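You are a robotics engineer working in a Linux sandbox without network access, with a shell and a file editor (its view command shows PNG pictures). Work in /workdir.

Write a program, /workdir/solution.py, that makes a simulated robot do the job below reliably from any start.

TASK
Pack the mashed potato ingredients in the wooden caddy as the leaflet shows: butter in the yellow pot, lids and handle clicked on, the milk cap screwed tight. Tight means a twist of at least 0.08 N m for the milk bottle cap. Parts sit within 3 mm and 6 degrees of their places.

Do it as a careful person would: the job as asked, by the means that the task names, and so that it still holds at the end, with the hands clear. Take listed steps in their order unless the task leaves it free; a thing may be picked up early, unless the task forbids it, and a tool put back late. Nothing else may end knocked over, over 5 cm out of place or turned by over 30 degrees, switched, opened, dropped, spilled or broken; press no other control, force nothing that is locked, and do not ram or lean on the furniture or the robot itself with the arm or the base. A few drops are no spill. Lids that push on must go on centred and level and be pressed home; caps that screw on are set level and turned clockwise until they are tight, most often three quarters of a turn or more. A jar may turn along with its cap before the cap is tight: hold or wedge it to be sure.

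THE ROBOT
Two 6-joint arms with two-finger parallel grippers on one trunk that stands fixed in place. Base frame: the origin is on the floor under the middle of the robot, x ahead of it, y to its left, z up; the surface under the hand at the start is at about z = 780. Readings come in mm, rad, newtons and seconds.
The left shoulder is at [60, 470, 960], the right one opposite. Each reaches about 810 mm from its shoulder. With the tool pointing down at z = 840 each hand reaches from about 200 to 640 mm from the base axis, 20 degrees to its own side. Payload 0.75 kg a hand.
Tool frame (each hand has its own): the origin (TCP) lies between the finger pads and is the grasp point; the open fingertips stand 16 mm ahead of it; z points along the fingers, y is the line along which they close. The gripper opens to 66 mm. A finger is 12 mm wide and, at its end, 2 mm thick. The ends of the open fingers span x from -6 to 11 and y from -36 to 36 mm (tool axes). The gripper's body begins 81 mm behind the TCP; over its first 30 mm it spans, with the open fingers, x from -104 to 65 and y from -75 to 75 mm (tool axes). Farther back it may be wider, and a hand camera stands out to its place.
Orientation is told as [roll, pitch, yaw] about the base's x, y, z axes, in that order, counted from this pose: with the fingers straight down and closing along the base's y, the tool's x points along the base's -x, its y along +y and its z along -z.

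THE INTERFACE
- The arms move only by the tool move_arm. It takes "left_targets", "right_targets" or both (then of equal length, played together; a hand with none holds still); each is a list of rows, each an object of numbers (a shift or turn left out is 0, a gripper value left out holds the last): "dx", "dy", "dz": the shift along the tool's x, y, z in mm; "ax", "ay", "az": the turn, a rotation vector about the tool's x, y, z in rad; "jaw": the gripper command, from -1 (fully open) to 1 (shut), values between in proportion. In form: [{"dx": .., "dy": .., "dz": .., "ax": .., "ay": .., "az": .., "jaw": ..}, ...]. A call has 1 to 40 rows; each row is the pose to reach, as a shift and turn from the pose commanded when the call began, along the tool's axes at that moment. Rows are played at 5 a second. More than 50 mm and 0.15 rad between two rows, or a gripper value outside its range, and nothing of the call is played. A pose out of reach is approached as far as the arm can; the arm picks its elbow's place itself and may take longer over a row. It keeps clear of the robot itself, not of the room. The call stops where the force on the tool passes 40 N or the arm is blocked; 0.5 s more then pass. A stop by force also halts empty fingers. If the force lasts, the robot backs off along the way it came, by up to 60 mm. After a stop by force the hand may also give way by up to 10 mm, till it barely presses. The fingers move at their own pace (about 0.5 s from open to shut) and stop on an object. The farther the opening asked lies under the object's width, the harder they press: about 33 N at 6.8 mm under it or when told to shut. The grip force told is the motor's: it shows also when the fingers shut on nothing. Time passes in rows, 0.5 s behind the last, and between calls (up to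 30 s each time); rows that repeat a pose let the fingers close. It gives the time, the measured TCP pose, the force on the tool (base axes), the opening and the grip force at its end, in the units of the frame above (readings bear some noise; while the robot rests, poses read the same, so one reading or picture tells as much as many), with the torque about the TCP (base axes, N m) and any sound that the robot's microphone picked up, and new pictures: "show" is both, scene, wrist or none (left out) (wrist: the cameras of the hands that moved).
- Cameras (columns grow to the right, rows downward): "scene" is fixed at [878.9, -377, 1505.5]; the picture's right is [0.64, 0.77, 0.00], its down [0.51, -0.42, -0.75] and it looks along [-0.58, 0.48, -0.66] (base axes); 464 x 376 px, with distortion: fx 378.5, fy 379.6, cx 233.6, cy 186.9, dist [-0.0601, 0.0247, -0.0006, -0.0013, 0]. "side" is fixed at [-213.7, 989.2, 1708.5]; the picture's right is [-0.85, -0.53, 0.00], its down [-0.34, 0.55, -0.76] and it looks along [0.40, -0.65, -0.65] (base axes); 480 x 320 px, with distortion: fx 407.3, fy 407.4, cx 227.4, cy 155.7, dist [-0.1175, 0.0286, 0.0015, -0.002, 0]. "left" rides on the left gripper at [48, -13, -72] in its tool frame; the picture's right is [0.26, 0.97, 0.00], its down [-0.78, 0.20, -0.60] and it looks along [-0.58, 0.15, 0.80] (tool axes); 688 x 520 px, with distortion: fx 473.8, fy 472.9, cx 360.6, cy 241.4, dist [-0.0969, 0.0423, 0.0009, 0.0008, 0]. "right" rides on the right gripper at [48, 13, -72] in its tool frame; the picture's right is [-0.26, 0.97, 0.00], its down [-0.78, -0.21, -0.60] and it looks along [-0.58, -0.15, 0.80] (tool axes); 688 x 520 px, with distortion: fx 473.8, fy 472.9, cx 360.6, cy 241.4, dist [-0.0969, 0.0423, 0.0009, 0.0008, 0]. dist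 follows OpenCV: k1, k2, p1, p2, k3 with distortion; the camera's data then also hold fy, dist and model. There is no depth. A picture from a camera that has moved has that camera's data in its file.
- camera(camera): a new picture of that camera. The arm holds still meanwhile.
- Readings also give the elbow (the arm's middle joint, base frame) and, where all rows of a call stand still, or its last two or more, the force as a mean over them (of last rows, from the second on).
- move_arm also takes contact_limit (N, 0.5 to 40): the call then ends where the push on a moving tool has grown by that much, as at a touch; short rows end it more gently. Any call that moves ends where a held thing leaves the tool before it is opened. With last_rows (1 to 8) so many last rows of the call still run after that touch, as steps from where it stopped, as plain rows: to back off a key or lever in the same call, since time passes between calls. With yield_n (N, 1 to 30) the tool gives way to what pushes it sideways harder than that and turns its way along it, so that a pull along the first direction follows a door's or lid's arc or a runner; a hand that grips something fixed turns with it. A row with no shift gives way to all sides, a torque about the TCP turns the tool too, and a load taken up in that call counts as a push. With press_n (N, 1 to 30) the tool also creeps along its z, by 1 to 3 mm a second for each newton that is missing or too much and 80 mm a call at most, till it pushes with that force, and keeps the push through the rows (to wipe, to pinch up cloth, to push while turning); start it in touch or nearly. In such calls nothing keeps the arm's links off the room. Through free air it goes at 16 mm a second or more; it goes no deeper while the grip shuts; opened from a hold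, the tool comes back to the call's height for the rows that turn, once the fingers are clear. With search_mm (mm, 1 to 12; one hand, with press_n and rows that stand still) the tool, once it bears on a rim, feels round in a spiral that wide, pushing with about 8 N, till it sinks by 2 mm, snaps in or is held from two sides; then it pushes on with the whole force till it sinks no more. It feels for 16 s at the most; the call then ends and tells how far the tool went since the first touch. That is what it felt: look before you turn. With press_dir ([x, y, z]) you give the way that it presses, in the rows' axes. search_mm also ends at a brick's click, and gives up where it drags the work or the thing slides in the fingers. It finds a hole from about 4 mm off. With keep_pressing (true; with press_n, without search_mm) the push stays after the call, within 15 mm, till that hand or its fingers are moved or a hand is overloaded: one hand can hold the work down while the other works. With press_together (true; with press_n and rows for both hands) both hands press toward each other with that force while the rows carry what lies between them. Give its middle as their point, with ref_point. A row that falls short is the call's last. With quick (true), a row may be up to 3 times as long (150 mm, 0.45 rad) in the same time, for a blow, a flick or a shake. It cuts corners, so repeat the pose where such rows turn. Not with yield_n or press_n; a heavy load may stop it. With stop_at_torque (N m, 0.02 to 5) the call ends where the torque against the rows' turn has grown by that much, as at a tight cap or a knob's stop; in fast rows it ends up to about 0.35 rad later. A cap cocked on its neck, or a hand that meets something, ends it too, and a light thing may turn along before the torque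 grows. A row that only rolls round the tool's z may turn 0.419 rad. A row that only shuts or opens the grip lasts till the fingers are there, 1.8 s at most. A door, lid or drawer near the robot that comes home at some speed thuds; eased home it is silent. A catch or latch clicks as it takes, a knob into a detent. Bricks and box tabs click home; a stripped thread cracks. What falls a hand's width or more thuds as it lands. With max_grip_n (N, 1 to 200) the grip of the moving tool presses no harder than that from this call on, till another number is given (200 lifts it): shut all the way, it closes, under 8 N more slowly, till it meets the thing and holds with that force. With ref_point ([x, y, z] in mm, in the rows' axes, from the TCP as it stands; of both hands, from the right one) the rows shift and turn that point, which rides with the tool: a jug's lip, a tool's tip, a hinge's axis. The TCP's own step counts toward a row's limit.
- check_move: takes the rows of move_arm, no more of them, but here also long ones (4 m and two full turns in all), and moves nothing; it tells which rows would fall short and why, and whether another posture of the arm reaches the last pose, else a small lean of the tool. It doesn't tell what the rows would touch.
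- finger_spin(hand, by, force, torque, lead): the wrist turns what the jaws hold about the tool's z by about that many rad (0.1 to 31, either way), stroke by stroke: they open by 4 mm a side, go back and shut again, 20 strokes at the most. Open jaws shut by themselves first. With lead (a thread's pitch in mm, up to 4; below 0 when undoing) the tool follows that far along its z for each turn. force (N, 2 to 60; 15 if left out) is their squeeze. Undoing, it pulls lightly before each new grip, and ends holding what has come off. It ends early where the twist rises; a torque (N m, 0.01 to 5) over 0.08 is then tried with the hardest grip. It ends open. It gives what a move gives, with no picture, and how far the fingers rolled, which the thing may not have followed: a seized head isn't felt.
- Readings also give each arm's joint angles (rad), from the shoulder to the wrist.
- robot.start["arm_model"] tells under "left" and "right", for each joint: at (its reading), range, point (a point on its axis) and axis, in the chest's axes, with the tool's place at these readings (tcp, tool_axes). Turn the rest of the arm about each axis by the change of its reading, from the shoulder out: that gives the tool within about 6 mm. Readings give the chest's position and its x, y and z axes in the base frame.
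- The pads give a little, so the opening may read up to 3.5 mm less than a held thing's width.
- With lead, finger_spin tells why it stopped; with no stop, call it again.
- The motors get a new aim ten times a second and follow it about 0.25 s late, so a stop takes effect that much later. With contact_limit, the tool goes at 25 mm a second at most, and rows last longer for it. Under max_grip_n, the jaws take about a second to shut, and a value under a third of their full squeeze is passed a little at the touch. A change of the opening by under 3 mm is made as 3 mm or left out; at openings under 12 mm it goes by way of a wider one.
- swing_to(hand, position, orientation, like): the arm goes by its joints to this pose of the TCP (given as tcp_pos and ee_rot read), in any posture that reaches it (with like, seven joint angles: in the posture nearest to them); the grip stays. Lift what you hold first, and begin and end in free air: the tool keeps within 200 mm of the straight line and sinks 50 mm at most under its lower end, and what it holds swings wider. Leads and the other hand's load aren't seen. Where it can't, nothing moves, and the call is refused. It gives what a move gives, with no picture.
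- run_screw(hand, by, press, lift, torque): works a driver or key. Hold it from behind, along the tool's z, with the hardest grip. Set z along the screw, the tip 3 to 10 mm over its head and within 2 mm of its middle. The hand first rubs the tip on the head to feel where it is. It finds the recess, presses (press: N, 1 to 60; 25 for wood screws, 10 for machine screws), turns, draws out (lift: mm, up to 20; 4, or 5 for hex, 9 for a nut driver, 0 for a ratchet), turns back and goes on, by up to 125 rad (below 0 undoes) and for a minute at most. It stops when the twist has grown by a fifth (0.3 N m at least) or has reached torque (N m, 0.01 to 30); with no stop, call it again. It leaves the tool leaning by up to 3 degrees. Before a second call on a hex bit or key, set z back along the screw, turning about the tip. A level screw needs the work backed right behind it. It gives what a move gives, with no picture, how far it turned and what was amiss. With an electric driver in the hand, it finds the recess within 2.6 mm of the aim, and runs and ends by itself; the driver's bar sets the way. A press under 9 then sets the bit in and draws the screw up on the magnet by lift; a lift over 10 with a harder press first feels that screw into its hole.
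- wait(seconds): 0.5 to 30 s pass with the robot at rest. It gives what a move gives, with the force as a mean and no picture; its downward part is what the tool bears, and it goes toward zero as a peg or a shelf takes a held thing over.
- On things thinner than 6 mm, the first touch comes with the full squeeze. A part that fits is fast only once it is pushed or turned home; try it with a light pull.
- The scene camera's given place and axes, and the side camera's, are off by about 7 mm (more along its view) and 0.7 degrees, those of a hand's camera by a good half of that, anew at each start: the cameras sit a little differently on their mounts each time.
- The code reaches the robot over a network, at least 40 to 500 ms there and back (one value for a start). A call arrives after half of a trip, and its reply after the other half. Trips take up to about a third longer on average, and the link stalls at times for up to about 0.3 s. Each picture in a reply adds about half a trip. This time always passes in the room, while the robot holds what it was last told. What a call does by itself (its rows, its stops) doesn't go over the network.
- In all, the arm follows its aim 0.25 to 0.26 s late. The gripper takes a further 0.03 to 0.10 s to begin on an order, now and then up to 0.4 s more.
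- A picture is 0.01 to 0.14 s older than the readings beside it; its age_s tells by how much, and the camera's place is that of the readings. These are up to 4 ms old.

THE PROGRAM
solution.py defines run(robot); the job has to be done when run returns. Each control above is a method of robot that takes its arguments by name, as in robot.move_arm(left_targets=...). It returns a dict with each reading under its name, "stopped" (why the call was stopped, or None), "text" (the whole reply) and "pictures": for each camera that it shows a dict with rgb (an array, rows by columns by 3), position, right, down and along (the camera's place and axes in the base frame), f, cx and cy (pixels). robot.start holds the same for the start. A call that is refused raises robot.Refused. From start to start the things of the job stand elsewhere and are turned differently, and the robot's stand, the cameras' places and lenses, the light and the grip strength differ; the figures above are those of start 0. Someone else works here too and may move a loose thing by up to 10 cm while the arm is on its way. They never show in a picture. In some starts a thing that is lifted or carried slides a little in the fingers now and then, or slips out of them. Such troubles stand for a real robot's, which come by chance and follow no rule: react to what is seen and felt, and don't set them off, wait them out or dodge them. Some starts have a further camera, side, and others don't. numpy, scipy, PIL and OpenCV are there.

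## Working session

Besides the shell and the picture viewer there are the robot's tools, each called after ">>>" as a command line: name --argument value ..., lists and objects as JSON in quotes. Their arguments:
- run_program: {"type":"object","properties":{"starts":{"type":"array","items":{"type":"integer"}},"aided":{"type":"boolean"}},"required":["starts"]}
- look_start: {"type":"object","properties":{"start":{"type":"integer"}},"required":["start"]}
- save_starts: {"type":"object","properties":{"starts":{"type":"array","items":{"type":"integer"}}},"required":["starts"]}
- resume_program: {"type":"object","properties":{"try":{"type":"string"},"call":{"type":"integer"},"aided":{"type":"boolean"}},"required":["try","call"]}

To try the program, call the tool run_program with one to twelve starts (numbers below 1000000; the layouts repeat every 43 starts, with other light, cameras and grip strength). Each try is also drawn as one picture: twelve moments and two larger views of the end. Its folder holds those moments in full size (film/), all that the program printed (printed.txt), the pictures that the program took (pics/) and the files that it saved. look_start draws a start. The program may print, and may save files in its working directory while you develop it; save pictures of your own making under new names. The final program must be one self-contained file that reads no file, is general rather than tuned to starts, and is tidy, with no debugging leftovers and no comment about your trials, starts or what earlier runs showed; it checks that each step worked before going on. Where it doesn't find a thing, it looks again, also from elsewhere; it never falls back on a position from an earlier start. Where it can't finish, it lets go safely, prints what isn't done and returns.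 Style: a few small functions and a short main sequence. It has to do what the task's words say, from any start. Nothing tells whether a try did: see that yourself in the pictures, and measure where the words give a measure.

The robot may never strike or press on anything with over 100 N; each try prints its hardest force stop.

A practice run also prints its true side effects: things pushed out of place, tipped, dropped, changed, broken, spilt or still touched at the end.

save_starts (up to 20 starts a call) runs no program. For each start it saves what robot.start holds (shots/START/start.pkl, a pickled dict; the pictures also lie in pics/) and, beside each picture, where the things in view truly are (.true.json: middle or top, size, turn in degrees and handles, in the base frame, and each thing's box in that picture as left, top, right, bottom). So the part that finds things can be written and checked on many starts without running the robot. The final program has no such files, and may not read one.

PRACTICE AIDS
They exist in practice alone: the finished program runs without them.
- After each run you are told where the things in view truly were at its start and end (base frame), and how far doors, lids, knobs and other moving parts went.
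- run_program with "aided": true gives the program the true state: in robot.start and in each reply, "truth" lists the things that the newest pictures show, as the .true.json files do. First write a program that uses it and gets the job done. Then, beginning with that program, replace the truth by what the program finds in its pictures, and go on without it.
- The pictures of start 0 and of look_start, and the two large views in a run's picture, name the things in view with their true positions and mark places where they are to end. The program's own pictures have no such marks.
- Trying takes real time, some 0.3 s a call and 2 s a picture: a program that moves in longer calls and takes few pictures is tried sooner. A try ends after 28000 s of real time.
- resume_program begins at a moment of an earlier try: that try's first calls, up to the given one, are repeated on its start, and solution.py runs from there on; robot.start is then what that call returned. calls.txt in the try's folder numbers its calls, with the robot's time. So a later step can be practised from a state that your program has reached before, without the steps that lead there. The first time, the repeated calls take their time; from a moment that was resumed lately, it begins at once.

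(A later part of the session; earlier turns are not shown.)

```bash
cd /workdir && cat src/d_arm.py src/e_find.py
```

```text
# ---------------------------------------------------------------- the arms

CADDY_GUESS = np.array([420.0, 0, 792])
STIFFNESS, SAG = np.array([350, 190, 450, 50, 120, 20]), 5.5e-5
ERROR_SIZES = np.array([40, 40, 8, 0.012, 0.012, 0.08, 0.04, 0.04, 0.06, 0.06, 0.07, 1, 1, 1.5, 0.004, 0.004])
VIEW_NOISE = spread(0.4, 0.4, 0.5, 0.0015, 0.0015, 0.001)


class Trouble(Exception):
    """A step did not work out."""


def jaw(gap):
    return {} if gap is None else {"jaw": float(np.clip(1 - 2 * gap / OPEN, -1, 1))}


def slack(q):
    """How far (rad) each motor's aim has to lead before friction lets its joint follow."""
    return np.array([2, 14 + 9 * np.sin(q[1]), 6, 2.5, 3, 4]) / 1000


class Arm:
    """An arm in terms of its read joint angles, and the errors that lead from these to its true pose."""

    def __init__(self, robot, hand):
        self.robot, self.hand, self.side = robot, hand, 1 if hand == "left" else -1
        model = robot.start["arm_model"][hand]
        points = np.array(model["point"] + [model["tcp"]])[[1, 3, 5, 7]]
        self.shoulder = points[0] + robot.start["chest position"]
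        self.lengths = np.linalg.norm(np.diff(points, axis=0), axis=1)
        self.base, self.errors, self.error_doubt = pose(self.shoulder - CADDY_GUESS), np.zeros(16), spread(*ERROR_SIZES)
        self.sightings, self.lag, self.held, self.grasp = [], np.zeros(6), None, np.eye(4)
        self.joints, self.other, self.heard = None, None, ""
        self.home = self.solve(pose([200, 0, 150], DOWN))
        self.read(robot.start)
        picture = robot.start["pictures"][hand]
        axes = Rotation.from_matrix(np.array([picture[key] for key in ("right", "down", "along")]).T).as_matrix()
        self.mount = inverse(self.tool) @ pose(picture["position"] - CADDY_GUESS, axes)
        self.view = View(picture, self.mount, self.gap)

    def read(self, reply):
        axes = Rotation.from_euler("xyz", reply[self.hand + "_ee_rot"]).as_matrix() @ DOWN
        joints = self.solve(pose(reply[self.hand + "_tcp_pos"] - self.shoulder, axes))
        if self.joints is not None:
            self.lag = self.lag - (joints - self.joints)
        self.joints, self.gap, self.reply = joints, reply[self.hand + "_finger_gap"], reply
        self.heard += reply.get("heard") or ""

    def call(self, rows, **options):
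        try:
            reply = self.robot.move_arm(**{self.hand + "_targets": rows}, **options)
        except self.robot.Refused as refusal:
            raise Trouble(refusal) from None
        self.read(reply)
        self.other.read(reply)
        return reply

    # kinematics

    def chain(self, q):
        """The tool's pose from the shoulder, for joint angles counted from the arm standing straight up."""
        swivel = turn(q[0] * Z)
        upper, fore = swivel @ turn(q[1] * Y), swivel @ turn((q[1] + q[2]) * Y)
        tool = fore @ turn(q[3] * Z) @ turn(q[4] * Y) @ turn(q[5] * Z)
        return pose(self.lengths @ [upper[:, 2], fore[:, 2], tool[:, 2]], tool)

    def solve(self, T):
        a, b, c = self.lengths
        wrist = T[:3, 3] - c * T[:3, 2]
        elbow = np.arccos(np.clip((wrist @ wrist - a * a - b * b) / (2 * a * b), -1, 1))
        swivel = np.arctan2(wrist[1], wrist[0])
        lean = np.arctan2(np.hypot(*wrist[:2]), wrist[2]) - np.arctan2(b * np.sin(elbow), a + b * np.cos(elbow))
        R = (turn(swivel * Z) @ turn((lean + elbow) * Y)).T @ T[:3, :3]
        return np.array([swivel, lean, elbow, np.arctan2(R[1, 2], R[0, 2]), np.arccos(np.clip(R[2, 2], -1, 1)),
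                         np.arctan2(R[2, 1], -R[2, 0])])

    def true(self, q, errors=None):
        e = self.errors if errors is None else errors
        return self.base @ pose(e[:3], turn([e[3], e[4], 0])) @ self.chain(q + e[5:11]) @ from_twist([*e[11:], 0])

    def angles(self, T):
        """The readings at which the tool truly is at T."""
        e = self.errors
        root = self.base @ pose(e[:3], turn([e[3], e[4], 0]))
        return self.solve(inverse(root) @ T @ inverse(from_twist([*e[11:], 0]))) - e[5:11]

    @property
    def tool(self):
        return self.true(self.joints)

    def forearm(self, q):
        wrist = self.true(q) @ pose(-self.lengths[2] * Z)
        return wrist @ pose(axes=(turn(q[3] * Z) @ turn(q[4] * Y) @ turn(q[5] * Z)).T)

    @property
    def bodies(self):
        return [(PALM + finger_shape(round(self.gap)), self.tool), (FOREARM, self.forearm(self.joints))]

    def dots(self, q):
        """Points on the forearm, the hand and what it holds."""
        own = [PALM_DOTS, finger_dots(round(self.gap))] + ([apply(self.grasp, self.held.dots)] if self.held else [])
        return np.vstack([apply(self.true(q), np.vstack(own)), apply(self.forearm(q), FOREARM_DOTS)])

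    def room(self, q):
        """How far (rad) a posture lies inside the joints' ranges and away from the stretched arm and wrist."""
        elbow = min(q[2], q[2] + self.errors[7])
        return min(elbow - 0.3, 2.8 - q[2], 1.38 - q[1], 2.2 - abs(q[0]), 1.5 - abs(q[3]), q[4] - 0.3,
                   2.15 - q[4], 2.95 - abs(q[5]))

    # calibration

    def learn(self, camera, knowledge):
        """Takes in where the camera truly is and fits the arm's errors to all such sightings."""
        weight = knowledge @ np.linalg.inv(np.eye(6) + in_outer_frame(camera, VIEW_NOISE) @ knowledge)
        self.sightings.append((self.joints, inverse(camera @ inverse(self.mount)), weight))
        for _ in range(3 if len(self.sightings) < 5 else 1):
            normal = np.diag(ERROR_SIZES ** -2.0)
            pull = -normal @ self.errors
            for q, back, weight in self.sightings:
                J = slopes(lambda e: self.true(q, e), self.errors, ERROR_SIZES / 1000)
                miss = to_twist(self.true(q) @ back)
                weighted = J.T @ weight / (1 + (len(self.sightings) > 4) * (miss @ weight @ miss) / 30)
                normal, pull = normal + weighted @ J, pull - weighted @ miss
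            self.errors, self.error_doubt = self.errors + np.linalg.solve(normal, pull), np.linalg.inv(normal)

    def camera_doubt(self):
        J = slopes(lambda e: self.true(self.joints, e), self.errors, ERROR_SIZES / 1000)
        return J @ self.error_doubt @ J.T + in_outer_frame(self.tool @ self.mount, VIEW_NOISE)

    def snap(self):
        view = View(self.call([{}], show="wrist")["pictures"][self.hand], self.mount, self.gap)
        view.pose, view.wood, self.view = self.tool @ self.mount, self.view.wood, view
        return view

    # motion

    def aims(self, path, force=np.zeros(3)):
        """The motors' aims for a path: each joint leads by its friction's slack and by its give under a rising force."""
        last, way, aims = self.joints, np.zeros(6), []
        for k, q in enumerate(path):
            pads = np.array([apply(self.true(q + change), PAD) for change in np.eye(7, 6) / 1000])
            q = q + (pads[:6] - pads[6]) @ force * min(k / 4, 1) / STIFFNESS
            way, last = np.clip(way + (q - last) / (slack(q) if force.any() else 0.001), -1, 1), q
            aims.append(q + way * slack(q))
        return aims

    def command(self, q):
        """The pose to ask for, given that the shoulder sags the more the farther the arm reaches."""
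        return self.chain(q - np.eye(6)[1] * SAG * np.hypot(*self.chain(q)[:2, 3]))

    def drive(self, aims, gap=None):
        """Leads the motors' aim through these postures, in steps that the robot accepts."""
        last, twists = self.command(self.joints + self.lag), []
        back = inverse(last)
        for T in map(self.command, aims):
            n = int(strides(last, T, 48, 0.14)) + 1
            twists += [to_twist(back @ between(last, T, (k + 1) / n)).tolist() for k in range(n)]
            last = T
        reply = self.call([dict(zip(("dx", "dy", "dz", "ax", "ay", "az"), twist), **jaw(gap)) for twist in twists])
        self.lag = aims[-1] - self.joints
        if reply["stopped"]:
            self.lag = np.zeros(6)
            raise Trouble(f"the {self.hand} hand was stopped: {reply['stopped']}")
        return reply

    def play(self, path, gap=None):
        """Plays postures as rows; the joints end in the middle of their slack, and a small miss is learnt as an offset."""
        aims, play, small = self.aims(path), slack(path[-1]), 0.002 + 0.04 * np.abs(path[-1] - self.joints).max()
        self.drive(aims + [aims[-1], aims[-1], path[-1]], gap)
        led = np.abs(aims[-1] - path[-1]) > 0.9 * play
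        self.lag = np.clip(self.lag - led * np.clip(self.lag, -small, small), -play, play)

    def follow(self, path, gap=None):
        for k in range(0, len(path), 24):
            self.play(path[k:k + 24], gap)

    def bear(self, path, force):
        """Follows a path while pushing with a force, and lets up; gives the twist about the tool's z at the path's end."""
        reply = self.drive(self.aims([path[0]] * 4 + path, np.array(force)))
        self.drive([path[-1]] * 2)
        return -self.chain(self.joints)[:3, 2] @ reply[self.hand + "_torque"]

    def press(self, forces):
        """Presses straight down with one force after another; tells whether the last part gripped has snapped home."""
        for force in takewhile(lambda force: "snap" not in self.heard, forces):
            self.bear([self.joints] * 3, -force * Z)
            print('    press', force, self.heard)  # dev
        return "snap" in self.heard

    def arc(self, start, goal, pace=1.0):
        """A smooth way through joint space."""
        poses = [self.chain(start + share * (goal - start)) for share in np.linspace(0, 1, 9)]
        worst = max(strides(A, B, 36, 0.11) for A, B in zip(poses, poses[1:]))
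        t = np.linspace(0, 1, int(8 * 1.3 * worst / pace) + 3)[1:]
        eased = t - 0.3 * np.sin(2 * np.pi * t) / (2 * np.pi)
        return [start + share * (goal - start) for share in eased]

    def straight(self, T, step):
        """A straight way for the tool, in rows of so many mm."""
        n = int(strides(self.tool, T, step, step / 300)) + 1
        return [self.angles(between(self.tool, T, (k + 1) / n)) for k in range(n)]

    def reach(self, T, step=6, gap=None):
        self.follow(self.straight(T, step), gap)

    def trim(self, T, tolerance, lever=30, tries=5):
        """Corrects the tool's pose till it is that near to T sideways, a lever's length from the tool too."""
        for _ in range(tries):
            miss = to_twist(inverse(pose(T[:3, 3])) @ self.tool @ inverse(pose(axes=T[:3, :3])))
            if np.hypot(*miss[:2]) + lever * abs(miss[5]) < tolerance and abs(miss[2]) < 2:
                return
            self.play([self.angles(shifted(T, np.clip(miss[2], -1.5, 1.5) * Z))])

    def set_jaws(self, gap, **options):
        self.call([jaw(gap)] * 3, **options)


# ---------------------------------------------------------------- finding the caddy

def climb(scores, start, doubt, rounds=7, tries=150, seed=0):
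    """The pose near start that scores best, by sampling ever more narrowly from a Gaussian."""
    random, root = np.random.default_rng(seed), np.linalg.cholesky(doubt)
    middle, width = np.zeros(6), np.full(6, 1.3)
    for _ in range(rounds):
        draws = middle + width * random.normal(size=(tries, 6))
        costs = 0.002 * (draws ** 2).sum(1) - scores(start @ np.array([from_twist(root @ z) for z in draws]))
        elite = draws[np.argsort(costs)[:tries // 8]]
        middle, width = elite.mean(0), 0.7 * elite.std(0) + 0.3 * width
    return start @ from_twist(root @ middle)


def caddy_scores(view, poses):
    """How well each pose of the caddy puts red-brown inside its outline and pale wood around it."""
    clear = view.clear()
    red = (np.clip(view.tints[..., 0], 0.2, 0.6) - 0.4) * 5 * clear
    pale = np.clip(-6 * view.tints[..., 1], 0, 1) * np.maximum(-red, 0) - np.maximum(red, 0)
    inner = np.vstack(frame((-76, 76), (-113, 113), WALL_TOP, 10) + frame((-45, 45), (-80, 80), WALL_TOP, 16))[:, :3]
    outer = np.vstack(frame((-86, 86), (-123, 123), 0, 10) + frame((-84, 84), (-121, 121), WALL_TOP, 10))[:, :3]
    body, scores = block((-81, 81), (-118, 118), (-1, WALL_TOP + 1)), []
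    for T in inverse(view.pose) @ poses:
        around = outer[~body.hides(inverse(T)[:3, 3], outer)]
        scores.append(view.sample(red, apply(T, inner)).mean() + view.sample(pale, apply(T, around)).mean())
    return np.array(scores) / 2


def fit_mount(arm, views):
    """Finds how the camera sits on the hand from the fingers in its pictures."""
    for view in views:
        view.pose = arm.mount
    shape, doubt = finger_shape(views[0].gap), in_outer_frame(arm.mount, spread(3, 3, 5, 0.004, 0.004, 0.004))
    starts = [pose(arm.mount[:3, :3] @ by) for by in corners((-5, 0, 5), (-5, 0, 5), (-9, 0, 9))]
    fits = [Fit(shape, np.eye(4), doubt, views, (), (30, 4, 2, 1, 1), T, hidden=False, tries=300) for T in starts]
    best = max(fits, key=lambda fit: fit.quality)
    arm.mount = inverse(best.pose) @ arm.mount
    for view in views:
        view.mount, view.pose = arm.mount, arm.tool @ arm.mount
    print('mount', arm.hand, '%.2f' % best.quality, fmt(arm.mount[:3, 3]))  # dev
    return best.quality > 0.6


def locate(arm, view, bodies, tries=1):
    """Corrects the view's pose by the edges of the caddy and board, and lets the arm learn from it."""
    doubt = arm.camera_doubt()
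    fits = [Fit(SCENE, np.eye(4), doubt, [view], bodies, (3, 2, 1))]
    if np.trace(in_outer_frame(inverse(pose(view.pose[:3, 3] + 300 * view.pose[:3, 2])), doubt)[:3, :3]) > 12:
        for seed in range(tries):
            start = climb(partial(caddy_scores, view), np.eye(4), doubt, seed=seed)
            fits.append(Fit(SCENE, np.eye(4), doubt, [view], bodies, (10, 8, 6, 4, 3, 2, 1, 1), start))
    fit = max(fits, key=lambda fit: fit.quality)
    view.quality = fit.quality, fit.count, [round(f.quality, 2) for f in fits]  # dev
    if fit.quality < 0.56 or fit.count < 40:
        return False
    view.pose = inverse(fit.pose) @ view.pose
    arm.learn(view.pose, fit.knowledge)
    return True


def search_caddy(view, reach=1.0, lids=()):
    """The caddy's rough pose in the frame of the view's pose, sought over that share of the table, also by its lids."""
    def scores(poses):
        own, total = inverse(view.pose) @ poses, caddy_scores(view, poses)
        for lid, point in product(lids, circle(20, 12, 3)[:, :3]):
            place = apply(lid.seat.place @ lid.place, point)
            total = total + view.sample(view.likeness(lid.colour), own[:, :3, :3] @ place + own[:, :3, 3]) / 12
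        return total

    spots = product(np.arange(-208 * reach, 209 * reach, 16), np.arange(-256 * reach, 257 * reach, 16), (-0.2, 0, 0.2))
    poses = np.array([pose([x, y, 0], turn(yaw * Z)) for x, y, yaw in spots])
    return climb(scores, poses[scores(poses).argmax()], spread(8, 8, 3, 1e-4, 1e-4, 0.1), 4, 80)


def camera_pose(arm, target, distance, heading, dip):
    """The tool's pose at which the camera looks at target from that far, along a heading and so far below level."""
    along = turn(heading * Z) @ turn(dip * Y) @ X
    right = turn(heading * Z) @ Y
    camera = pose(target - distance * along, np.array([right, np.cross(along, right), along]).T)
    return camera @ pose(axes=turn(-0.13 * X)) @ inverse(arm.mount)


# ---------------------------------------------------------------- finding the parts

def marks(part):
    """Samples of a round part that faces the camera with its x: rows of point, normal and tangent, by colour."""
    found = {"edge": []}
    for r0, z0, r1, z1, colour in part.paint:
        angles = np.arange(0, 6, np.pi / 3) if z0 == z1 else np.linspace(-0.9, 0.9, 4)
        for (r, z), angle in product(((r0, z0), (r1, z1)), angles):
            out = turn(angle * Z) @ X
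            found.setdefault(colour, []).append([r * out + z * Z, unit((z1 - z0) * out + (r0 - r1) * Z), 0 * Z])
    for (r, z), angle in product(part.rims, np.arange(0, 6, np.pi / 6)):
        out, end = turn(angle * Z) @ X, float(z > part.height - 1) - float(z < 3)
        found["edge"].append([r * out + z * Z, out + end * Z, np.cross(Z, out)])
    radius, top = part.profile[1]
    for z, side in product(np.arange(6, top, 10), (1, -1)):
        found["edge"].append([[0, side * radius, z], X, Z])
    return {colour: np.array(rows, float) for colour, rows in found.items()}


def part_scores(part, views, poses):
    """How well the colours and edges in the views bear out each pose of a round part, from 0 to 1."""
    samples = marks(part)
    sums = {colour: np.zeros((2, len(poses))) for colour in samples}
    for view in views:
        own = (inverse(view.pose) @ poses).astype(np.float32)
        chosen = view.frames(own[:, :3, 3] + own[:, :3, 2] * part.height / 2)
        feet, axes = own[chosen, :3, 3], own[chosen, :3, 2]
        across = unit(np.cross(feet, axes))
        R = np.stack([np.cross(across, axes), across, axes], axis=1)
        for colour, rows in samples.items():
            points, normals, tangents = (rows[:, k].astype(np.float32) @ R for k in range(3))
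            points += feet[:, None]
            facing = (unit(points) * normals).sum(-1) < (0.25 * (colour == "edge") - 0.1)
            values, seen = view.evidence(colour, points, tangents)
            sums[colour][:, chosen] += (values * seen * facing).sum(1), (seen * facing).sum(1)
    means = [total / (count + 0.3 * len(samples[colour])) for colour, (total, count) in sums.items()]
    return np.sqrt(means[0] * np.prod(means[1:], axis=0) ** (1 / len(means[1:])))


def ground(points):
    """The height of what lies under the points."""
    x, y = points[..., 0], points[..., 1]
    on_board = (x > BOARD_X[0]) & (x < BOARD_X[1]) & (np.abs(y) < BOARD_Y[1])
    return np.where((np.abs(x) < 72) & (np.abs(y) < 109), FLOOR, np.where(on_board, 0, TABLE))


def rests(part, ys, lying):
    """Poses in which a round part can rest between two values of y: upright, astride the board's edge, or lying."""
    radius, found = part.profile[0][0], []

    def add(axes, feet):
        poses = np.tile(pose(axes=axes), (len(feet), 1, 1))
        poses[:, :3, 3] = feet
        found.append(poses[(feet[:, 1] > min(ys)) & (feet[:, 1] < max(ys))])

    step = 7 if lying else 4
    spots = np.dstack(np.meshgrid(np.arange(-170, 200, step), np.arange(min(ys), max(ys), step), 0)).reshape(-1, 3)
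    spots = spots + np.outer(ground(spots), Z)
    if lying:
        for heading in np.arange(0, 6.2, np.pi / 9):
            axes = turn(heading * Z) @ turn(np.pi / 2 * Y)
            add(axes, spots + radius * Z - axes[:, 2] * part.height / 2)
        return np.vstack(found)
    add(np.eye(3), spots)
    if part.seat.packed and part.kind != "cube":
        add(np.eye(3), part.goal[:3, 3] + corners(range(-16, 17, 4), range(-16, 17, 4), [1.5]))
    for edge, over in product(frame(BOARD_X, BOARD_Y, 0, 4), np.arange(-0.1 * radius, radius, 3)):
        along = edge[0, 3:]
        axes = turn(np.arcsin(min(-TABLE / (radius + over), 0.7)) * along)
        add(axes, edge[:, :3] + over * axes @ np.cross(along, Z))
    return np.vstack(found)


def refit(part, guess, views, bodies, sideways):
    """The best fit of a part's edges near a guess."""
    widths = (6, 4, 2, 1) if sideways > 2 else (3, 2, 1)
    spins = np.arange(0, 1.5, 0.26) if isinstance(part, Cube) else [0]
    fits = [Fit(part.shape, guess @ pose(axes=turn(spin * Z)), part.rest_doubt(guess, sideways), views, bodies, widths)
            for spin in spins]
    return max(fits, key=lambda fit: fit.quality)


def best_rest(part, views, bodies, ys, lying):
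    """The score and pose of the best place for a part in the views."""
    poses = rests(part, ys, lying)
    scores = np.concatenate([part_scores(part, views, poses[k:k + 8000]) for k in range(0, len(poses), 8000)])
    middles, found = poses[:, :3, 3] + poses[:, :3, 2] * part.height / 2, []
    for _ in range(20):
        k = scores.argmax()
        if clearance(apply(poses[k], part.dots[part.dots[:, 2] > 1]), bodies) > -4:
            T = climb(partial(part_scores, part, views), poses[k], part.rest_doubt(poses[k], 2), 3, 64)
            fit = refit(part, T, views, bodies, 2)
            misses = sum(np.linalg.norm(place - fit.pose[:3, 3]) < 12 for place in part.missed)
            found.append((np.sqrt(part_scores(part, views, fit.pose[None])[0] * fit.quality) - 0.06 * misses, fit.pose))
        scores[(np.linalg.norm(middles - middles[k], axis=1) < 15) & (poses[:, :3, 2] @ poses[k, :3, 2] > 0.97)] = 0
        if len(found) == 4:
            break
    return max(found, key=first, default=(0, None))
```

```bash
cd /workdir && ls runs | tail -15; grep -n "" runs/044_start61/dev.txt | sed -n '/pepper/,$p' | cut -c1-170 | awk 'NR<=230'
```

```text
043_start28
043_start29
043_start68
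044_start11
044_start29
044_start45
044_start48
044_start50
044_start51
044_start53
044_start55
044_start57
044_start59
044_start61
044_start63
14:    seek pepper 0.63 [-100.0 -438.3 5.2 89.4]
15:    seek salt 0.64 [-111.2 -58.9 0.0 0.0]
16:    seek pepper top 0.69 [29.1 -467.3 -11.6 0.1]
17:    seek salt top 0.67 [-72.5 -320.2 0.1 0.1]
18:long divider right True cost 1.05 tilt 25 t232 call 65
19:    spot long divider q0.71 n153 [-1.2 0.1 -0.6 0.1 0.4 0.0]
20:    grip [0.2 -0.2 0.2 0.2 -0.0 0.3] F [2.6 0.8 -0.2] gap 3.8 
21:    track caddy q0.85 n299 [-0.3 0.9 -0.0 0.0 -0.0 0.0]
22:    track caddy q0.78 n218 [0.4 -1.3 -0.3 0.1 0.1 0.1]
23:    held long divider q0.74 n420 [0.8 -0.6 0.1 0.0 -0.4 0.0]
24:   ends [-0.2  0.  40.9] [-0.2  1.1 41.2]
25:    track caddy q0.85 n206 [0.5 -2.5 0.0 -0.3 -0.2 -0.1]
26:    track caddy q0.82 n241 [-1.1 1.1 0.4 0.2 0.1 -0.0]
27:    held long divider q0.76 n407 [-0.5 0.7 -0.8 0.6 -0.1 -0.3]
28:   ends [ 0.8 -0.4 16.3] [ 1.3  0.2 30.9]
29:    track caddy q0.82 n260 [1.2 -4.4 0.2 -0.1 -0.0 -0.8]
30:    track caddy q0.79 n243 [1.0 -0.5 -0.6 -0.0 -0.0 0.0]
31:    held long divider q0.74 n419 [0.8 0.2 1.7 1.0 -0.2 -0.4]
32:   ends [ 0.4 -0.3 16.6] [ 0.4 -0.6 16.6]
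33:    track caddy q0.80 n242 [-0.5 2.8 0.5 0.0 0.0 0.4]
34:    track caddy q0.80 n242 [-0.0 0.0 -0.0 -0.0 0.0 0.0]
35:    held long divider q0.81 n312 [-1.3 -0.3 -1.2 -0.4 1.0 0.7]
36:   ends [ 0.5  0.9 -1.6] [ 0.6 -0.6 -0.9]
37:left short divider right False cost 0.67 tilt 15 t340 call 101
38:    spot left short divider q0.80 n135 [-0.2 0.5 -0.2 0.0 -0.7 -0.1]
39:    grip [0.4 -0.1 0.7 -0.1 0.1 -0.1] F [-1.6 -1.2 -0.9] gap 3.8 
40:    at 8 [0.8 -0.6 6.0 -0.2 -0.0 0.0] F [1.0 2.5 0.2] gap 3.8 
41:    at 0 [-0.2 -0.4 -0.7 0.1 0.0 0.0] F [1.4 1.4 1.3] gap 3.8 
42:left short divider left True cost 0.21 tilt 5 t392 call 122
43:    spot left short divider q0.80 n138 [0.2 -1.3 -0.6 -0.0 -0.4 -0.5]
44:    grip [0.2 0.2 -0.9 -0.1 -0.2 0.0] F [-2.1 2.5 0.2] gap 3.8 
45:    track caddy q0.78 n323 [0.8 -1.5 0.9 -0.3 0.2 0.1]
46:    track caddy q0.65 n484 [-1.5 0.8 -0.1 0.2 0.2 -0.2]
47:    held left short divider q0.69 n283 [-2.2 0.2 0.8 0.5 0.7 0.6]
48:    held left short divider q0.69 n283 [-2.3 0.2 0.9 0.7 0.8 0.6]
49:    held left short divider q0.70 n283 [-2.3 0.2 0.9 0.7 0.8 0.7]
50:   ends [ 0.6  2.3 58.2] [ 0.6  0.9 57.5]
51:    track caddy q0.68 n451 [1.4 -0.3 -0.3 0.1 -0.2 0.1]
52:    track caddy q0.78 n257 [-0.4 -0.5 -0.3 -0.3 -0.4 0.1]
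53:    held left short divider q0.58 n276 [0.8 0.7 -0.8 -0.4 -0.2 -0.3]
54:    held left short divider q0.58 n276 [0.9 0.7 -0.8 -0.7 -0.2 -0.4]
55:    held left short divider q0.58 n275 [0.9 0.6 -0.8 -1.0 -0.3 -0.4]
56:   ends [-0.1 -1.6 31.4] [-0.1 -0.8 30.9]
57:    track caddy q0.77 n285 [-2.0 -2.3 0.2 0.2 -0.2 0.2]
58:    track caddy q0.78 n285 [-0.0 -0.1 -0.1 -0.0 -0.0 0.0]
59:    held left short divider q0.66 n278 [-0.3 -0.2 -0.1 -0.1 0.8 -0.0]
60:    held left short divider q0.66 n278 [-0.3 -0.3 -0.1 -0.1 0.8 -0.0]
61:    held left short divider q0.66 n278 [-0.3 -0.3 -0.1 -0.0 0.8 0.0]
62:   ends [ 1.  -1.1 19.4] [ 1.3 -0.5 28.7]
63:    track caddy q0.65 n423 [-6.6 -2.9 0.3 0.1 0.5 -0.7]
64:    track caddy q0.81 n296 [0.8 0.2 0.1 -0.2 -0.0 0.0]
65:    held left short divider q0.61 n224 [0.4 -0.4 0.7 0.0 -0.5 -0.2]
66:    held left short divider q0.61 n225 [0.4 -0.4 0.7 0.1 -0.5 -0.2]
67:    held left short divider q0.61 n225 [0.4 -0.4 0.7 0.1 -0.5 -0.2]
68:   ends [ 0.4 -0.3 17.6] [ 0.4 -0.9 16.8]
69:    track caddy q0.85 n297 [0.5 -0.1 -0.0 -0.0 0.1 -0.2]
70:    track caddy q0.79 n358 [0.1 -0.2 0.0 0.3 -0.2 -0.0]
71:    held left short divider q0.68 n242 [0.2 0.2 0.2 1.2 0.4 0.2]
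72:    held left short divider q0.69 n244 [0.4 -0.7 0.9 1.8 -0.3 -0.8]
73:    held left short divider q0.71 n243 [-0.4 -0.5 1.0 2.4 1.4 1.8]
74:   ends [-0.3  3.8  2.2] [-0.2 -1.  -0.6]
75:    track caddy q0.77 n381 [-3.3 -5.2 0.3 0.1 -0.2 -0.8]
76:    held left short divider q0.72 n116 [-0.3 -0.3 0.0 0.1 0.0 -0.1]
77:right short divider right True cost 0.66 tilt 20 t544 call 174
78:    spot right short divider q0.71 n111 [-0.1 0.9 -1.1 0.0 -0.5 -0.2]
79:    grip [0.2 0.3 1.3 -0.4 -0.0 0.1] F [3.2 1.0 -0.2] gap 3.8 
80:    track caddy q0.79 n467 [-0.9 1.2 -0.3 0.1 0.0 0.1]
81:    track caddy q0.74 n605 [2.1 -1.0 -0.5 -0.3 -0.2 0.1]
82:    held right short divider q0.69 n276 [-0.1 -0.4 0.8 -0.4 -0.3 -0.0]
83:    held right short divider q0.69 n275 [-0.1 -0.4 0.8 -0.5 -0.3 -0.0]
84:    held right short divider q0.69 n275 [-0.1 -0.4 0.8 -0.6 -0.3 -0.0]
85:   ends [-0.3 -0.8 54.5] [-0.3 -0.4 54.9]
86:    track caddy q0.74 n421 [-1.7 -0.7 -0.1 0.1 0.1 -0.1]
87:    track caddy q0.76 n409 [-0.2 0.9 0.2 0.1 0.1 -0.1]
88:    held right short divider q0.71 n298 [-1.3 -0.9 -0.0 0.2 0.2 -0.7]
89:   ends [-0.8 -0.2 30.9] [-0.8  0.8 31.7]
90:    track caddy q0.74 n375 [-3.2 0.3 0.0 0.0 -0.0 0.5]
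91:    track caddy q0.74 n376 [-0.1 0.1 -0.1 0.0 0.0 0.0]
92:    held right short divider q0.74 n292 [-0.9 0.6 -0.6 -0.2 0.5 0.4]
93:   ends [ 0.2  0.2 18.9] [ 0.5  0.8 28.5]
94:    track caddy q0.73 n454 [-4.5 0.2 -0.1 -0.3 0.1 -0.4]
95:    track caddy q0.73 n453 [-0.1 0.1 0.0 0.0 0.1 0.0]
96:    held right short divider q0.67 n320 [0.6 -0.1 0.4 0.4 -1.1 0.2]
97:    held right short divider q0.68 n320 [0.6 -0.2 0.3 0.7 -1.3 0.3]
98:    held right short divider q0.68 n320 [0.6 -0.2 0.2 0.8 -1.3 0.3]
99:   ends [-0.7  1.1 14. ] [-0.7 -0.6 13.7]
100:    track caddy q0.76 n421 [0.7 2.0 0.3 0.1 -0.1 -0.1]
101:    track caddy q0.77 n428 [0.2 -0.4 -0.2 -0.0 0.0 -0.0]
102:    held right short divider q0.67 n256 [-1.1 0.6 0.7 -0.9 0.2 0.4]
103:    held right short divider q0.67 n256 [-1.1 0.4 0.8 -1.4 0.2 0.5]
104:    held right short divider q0.66 n259 [-1.0 2.5 1.9 -1.6 1.6 -2.1]
105:   ends [ 0.6  0.4 -0.4] [ 0.7 -1.1  0. ]
106:    track caddy q0.77 n424 [-3.9 2.6 -0.3 -0.1 -0.1 0.6]
107:    held right short divider q0.66 n128 [0.2 0.4 -0.1 -0.0 0.0 -0.2]
108:    held right short divider q0.67 n128 [0.2 1.0 0.2 -0.1 0.3 -0.7]
109:    held right short divider q0.68 n131 [0.2 4.8 2.9 -2.4 0.0 -0.2]
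110:yellow pot left True cost 0.16 tilt 15 t682 call 219
111:    spot yellow pot q0.89 n188 [1.1 -0.4 0.1 -0.0 0.0 -0.0]
112:    grip [-0.3 0.0 -0.8 0.2 -0.2 0.0] F [-0.1 -0.4 1.2] gap 48.6 
113:    track caddy q0.84 n317 [1.1 -1.2 -0.3 -0.1 -0.3 -0.2]
114:    held yellow pot q0.81 n165 [-0.7 0.4 0.3 0.1 0.5 -0.0]
115:    at 46 [0.4 -0.9 45.8 -0.0 -0.1 -0.0] F [4.5 -2.9 0.2] gap 48.6 
116:    at 2 [-0.5 0.0 1.0 -0.2 -0.0 0.0] F [-3.3 3.5 -1.5] gap 48.6 
117:    track caddy q0.83 n200 [0.3 -0.1 -0.2 0.0 -0.1 -0.1]
118:    spot yellow pot q0.82 n159 [0.0 0.3 0.8 0.1 0.1 -0.0]
119:    off yellow pot [-0.5 0.3 0.8]
120:    TRUE yellow pot [37.0 0.0 6.0 62.0] tilt 0
121:green pot left True cost 0.01 tilt 0 t736 call 241
122:    spot green pot q0.91 n180 [0.9 0.2 -0.4 0.1 -0.0 0.0]
123:    grip [0.9 0.1 -0.0 -0.1 0.0 0.0] F [1.6 -1.1 0.4] gap 49.7 
124:    track caddy q0.84 n309 [-0.5 0.1 -0.0 0.0 0.1 0.1]
125:    held green pot q0.92 n171 [-0.0 0.0 0.2 0.1 0.0 0.0]
126:    at 46 [-0.2 0.3 40.7 0.2 0.1 -0.0] F [2.5 -4.4 -0.9] gap 49.7 
127:    at 2 [0.4 -0.6 2.8 -0.1 -0.2 0.0] F [0.0 0.1 -1.9] gap 49.7 
128:    track caddy q0.79 n442 [0.6 -0.1 -0.1 -0.2 0.0 -0.1]
129:    spot green pot q0.89 n163 [-0.4 0.2 1.0 0.0 0.1 0.0]
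130:    off green pot [0.0 -0.4 1.0]
131:    TRUE green pot [-37.0 -1.0 6.0 62.0] tilt 0
132:blue pot left True cost 0.04 tilt 5 t780 call 263
133:    spot blue pot q0.87 n183 [0.8 0.2 -0.2 -0.0 -0.1 0.0]
134:    grip [0.3 0.6 -1.6 -0.0 -0.1 -0.0] F [1.6 -2.4 1.2] gap 48.3 
135:    track caddy q0.85 n178 [-1.1 0.3 1.1 0.4 0.2 0.2]
136:    held blue pot q0.82 n158 [0.7 -0.9 -0.8 -0.1 -0.1 0.0]
137:    at 46 [1.8 -0.6 47.5 -0.2 -0.4 0.0] F [-2.3 1.9 -1.9] gap 48.1 
138:    at 2 [1.0 -0.2 -0.6 0.1 -0.2 0.0] F [2.8 -2.3 -0.6] gap 48.1 
139:    track caddy q0.80 n239 [0.4 -0.5 -0.1 -0.2 0.0 0.1]
140:    spot blue pot q0.86 n159 [-1.1 0.8 0.4 0.2 0.0 -0.0]
141:    off blue pot [-0.1 0.5 0.4]
142:    TRUE blue pot [36.0 74.0 6.0 62.0] tilt 0
143:purple pot left True cost 0.00 tilt 0 t825 call 285
144:    spot purple pot q0.90 n181 [1.6 -0.2 -0.8 0.1 -0.1 -0.0]
145:    grip [-0.9 -0.2 -0.8 -0.0 -0.3 0.0] F [-0.6 0.0 0.2] gap 49.7 
146:    track caddy q0.74 n252 [-0.4 0.5 0.1 0.1 -0.0 -0.1]
147:    held purple pot q0.87 n167 [-0.1 -0.4 0.3 -0.3 0.2 0.0]
148:    at 46 [0.7 -1.1 46.5 -0.2 -0.3 0.0] F [1.0 -1.3 0.2] gap 49.7 
149:    at 2 [0.1 0.6 1.0 -0.0 -0.1 -0.0] F [-0.6 1.1 -1.8] gap 49.7 
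150:    track caddy q0.79 n379 [0.2 -0.3 -0.1 0.0 -0.0 -0.0]
151:    spot purple pot q0.89 n158 [-0.8 0.7 0.2 -0.2 0.0 0.0]
152:    off purple pot [-0.7 1.2 0.2]
153:    TRUE purple pot [-39.0 75.0 6.0 62.0] tilt 0
154:butter left True cost 0.17 tilt 15 t862 call 301
155:    spot butter q0.92 n57 [1.6 -0.4 -0.2 -0.1 0.1 1.7]
156:    grip [0.4 -0.7 -1.0 -0.0 -0.0 -0.0] F [0.3 -1.3 -0.3] gap 24.0 
157:    track caddy q0.82 n375 [0.5 0.1 -1.1 -0.3 -0.2 -0.2]
158:    held butter q0.85 n52 [1.0 -0.9 -1.0 0.2 -0.5 0.3]
159:    spot yellow pot q0.81 n65 [-0.5 0.3 0.1 0.0 -0.0 -0.0]
160:    at 46 [-0.7 0.9 44.0 0.2 0.1 0.0] F [-2.2 3.3 -2.3] gap 24.0 
161:    at 17 [0.2 -0.8 17.4 -0.0 -0.2 0.0] F [2.2 -0.8 0.2] gap 24.0 
162:    track caddy q0.83 n202 [0.1 -0.0 -0.0 0.2 -0.1 0.1]
163:    buttered True
164:    TRUE butter [32.0 4.0 22.0 47.0] tilt 0
165:    TRUE yellow pot [37.0 0.0 6.0 62.0] tilt 0
166:    spot yellow pot q0.85 n159 [0.3 -0.2 0.2 0.1 0.1 -0.0]
167:yellow lid left True cost 0.26 tilt 15 t910 call 324
168:    spot yellow lid q0.83 n55 [2.4 -1.2 -0.7 0.0 0.0 -0.0]
169:    grip [-1.4 -0.5 -1.3 0.1 -0.4 0.0] F [0.9 -0.9 0.1] gap 55.4 
170:    track caddy q0.81 n253 [-0.6 -0.2 0.8 0.1 0.2 0.2]
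171:    held yellow lid q0.89 n72 [-0.5 0.5 1.2 -2.0 -2.1 -0.0]
172:    spot yellow pot q0.78 n75 [-0.3 -0.2 -0.2 -0.4 -0.1 0.0]
173:    at 11 [-0.3 -0.4 12.3 -0.1 -0.1 -0.0] F [0.1 0.4 -0.6] gap 55.4 
174:    at 0 [1.4 -1.6 2.8 -0.2 -0.3 -0.0] F [4.3 -3.7 0.8] gap 55.4 
175:    press 8 
176:    press 14 snap
177:    at 2 [-0.0 0.5 -0.2 0.2 0.0 -0.0] F [4.2 -4.4 -0.1] gap 55.4 
178:    track caddy q0.83 n176 [0.5 -0.0 -0.5 -0.3 -0.1 -0.4]
179:    spot yellow lid q0.89 n69 [-1.2 0.3 -0.1 -0.1 -0.2 0.0]
180:    off yellow lid [-1.2 0.7 0.8]
181:    TRUE yellow lid [37.0 1.0 54.0 67.0] tilt 0
182:green lid left True cost 0.18 tilt 0 t958 call 348
183:    spot green lid q0.86 n55 [1.3 -0.1 -0.4 -0.0 -0.3 0.0]
184:    grip [-0.5 -0.4 -0.9 0.0 -0.1 -0.3] F [0.6 -1.1 0.2] gap 54.5 
185:    track caddy q0.84 n247 [-0.1 0.2 0.2 0.3 -0.1 0.2]
186:    held green lid q0.96 n66 [0.6 -0.5 0.2 -0.8 -1.4 0.0]
187:    spot green pot q0.86 n75 [0.2 0.1 0.0 -0.2 -0.0 -0.0]
188:    at 11 [0.5 -0.5 10.6 -0.0 -0.2 0.0] F [0.1 -0.3 0.3] gap 54.5 
189:    at 0 [0.1 -0.9 0.6 -0.2 0.1 -0.0] F [4.0 -4.2 2.0] gap 54.5 
190:    press 8 
191:    press 14 snap
192:    at 2 [0.1 0.4 0.1 -0.1 -0.1 -0.0] F [2.0 -2.9 2.8] gap 54.5 
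193:    track caddy q0.76 n381 [0.4 0.0 -0.4 -0.2 -0.0 0.0]
194:    spot green lid q0.90 n70 [-1.0 0.0 -0.1 0.0 -0.1 0.0]
195:    off green lid [-1.0 0.4 0.9]
196:    TRUE green lid [-38.0 0.0 54.0 67.0] tilt 0
197:blue lid left True cost 0.17 tilt 0 t1000 call 370
198:    spot blue lid q0.87 n75 [1.9 -0.5 0.2 0.1 -0.2 0.0]
199:    grip [-0.9 -0.6 -1.4 -0.1 -0.2 -0.1] F [-3.0 0.2 0.5] gap 55.4 
200:    track caddy q0.77 n259 [-0.9 -0.2 1.2 0.3 0.4 0.1]
201:    held blue lid q0.93 n68 [0.8 -0.7 0.1 -0.7 -1.6 -0.0]
202:    spot blue pot q0.87 n71 [-0.1 -0.1 0.0 -0.1 0.0 0.0]
203:    at 11 [-0.1 -0.1 9.6 0.0 -0.0 0.0] F [6.1 -4.9 0.9] gap 55.4 
204:    at 0 [-0.3 -0.3 1.0 0.1 -0.0 0.0] F [2.7 -2.2 0.8] gap 55.4 
205:    press 8 
206:    press 14 snap
207:    at 2 [-0.1 0.4 0.1 0.2 0.2 0.0] F [-3.2 2.0 -0.5] gap 55.4 
208:    track caddy q0.69 n197 [0.6 -0.1 -0.0 0.0 0.1 0.1]
209:    spot blue lid q0.89 n55 [-1.2 -0.2 -0.3 0.1 0.0 -0.0]
210:    off blue lid [-1.4 0.2 0.2]
211:    TRUE blue lid [35.0 74.0 54.0 67.0] tilt 0
212:purple lid left True cost 0.17 tilt 0 t1057 call 399
213:    spot purple lid q0.82 n70 [1.5 -0.3 -0.2 0.0 -0.2 0.0]
214:    grip [-0.3 0.6 -1.2 -0.0 -0.0 0.2] F [0.5 -0.7 -0.1] gap 54.5 
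215:    track caddy q0.74 n208 [-0.8 0.4 0.2 -0.1 0.0 -0.2]
216:    held purple lid q0.96 n66 [0.2 -0.2 0.4 -0.9 -1.1 0.0]
217:    spot purple pot q0.80 n69 [0.0 0.0 0.1 0.1 0.1 -0.0]
218:    at 11 [0.4 -0.4 9.4 -0.0 -0.1 0.0] F [-0.7 1.1 -1.4] gap 54.5 
219:    at 0 [-0.4 -0.2 3.1 0.0 -0.0 0.0] F [-2.0 1.5 -0.4] gap 54.5 
220:    press 8 
221:    press 14 snap
222:    at 2 [0.2 -0.5 2.5 0.1 0.1 0.0] F [0.0 -1.3 -0.6] gap 54.5 
223:    track caddy q0.77 n302 [0.3 0.1 -0.2 0.1 -0.1 0.1]
224:    spot purple lid q0.91 n64 [-0.5 0.0 -0.2 0.0 -0.0 0.0]
225:    off purple lid [-0.3 -0.5 -0.0]
226:    TRUE purple lid [-38.0 73.0 54.0 67.0] tilt 0
227:milk bottle right True cost 0.27 tilt 20 t1104 call 425
228:    spot milk bottle q0.83 n133 [0.0 0.6 0.0 -0.1 0.0 0.0]
229:    grip [0.1 -0.2 -0.7 0.0 0.0 -0.4] F [-0.7 -0.8 -1.1] gap 44.6 
230:    track caddy q0.76 n115 [-0.4 0.5 0.8 0.0 0.2 -0.1]
231:    held milk bottle q0.76 n104 [0.5 0.5 -0.3 0.3 -0.3 0.0]
232:    at 46 [0.3 -1.0 44.6 -0.1 -0.1 0.0] F [-0.2 0.7 -3.5] gap 44.6 
233:    at 2 [-0.4 0.6 0.2 0.2 0.1 0.0] F [-0.7 -1.5 -2.9] gap 44.6 
234:    track caddy q0.70 n505 [-0.2 -0.2 -0.3 -0.3 0.2 0.0]
235:    spot milk bottle q0.75 n147 [-0.3 -2.6 0.1 0.1 -0.4 -0.0]
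236:    off milk bottle [-0.7 -2.0 0.1]
237:    TRUE milk bottle [36.0 -76.0 6.0 97.0] tilt 0
238:milk cap right True cost 0.37 tilt 20 t1162 call 449
239:    spot milk cap q0.95 n58 [0.1 0.2 0.5 0.1 0.0 0.0]
240:    grip [0.8 0.5 0.9 -0.3 0.1 -0.0] F [1.6 0.4 -0.2] gap 34.0 
241:    track caddy q0.76 n167 [-0.1 0.2 0.1 0.2 -0.2 -0.1]
242:    held milk cap q0.92 n53 [-0.2 -0.3 0.3 -0.1 0.3 0.0]
243:    spot milk bottle q0.73 n51 [-0.1 -0.1 -0.1 0.1 -0.1 -0.0]
```

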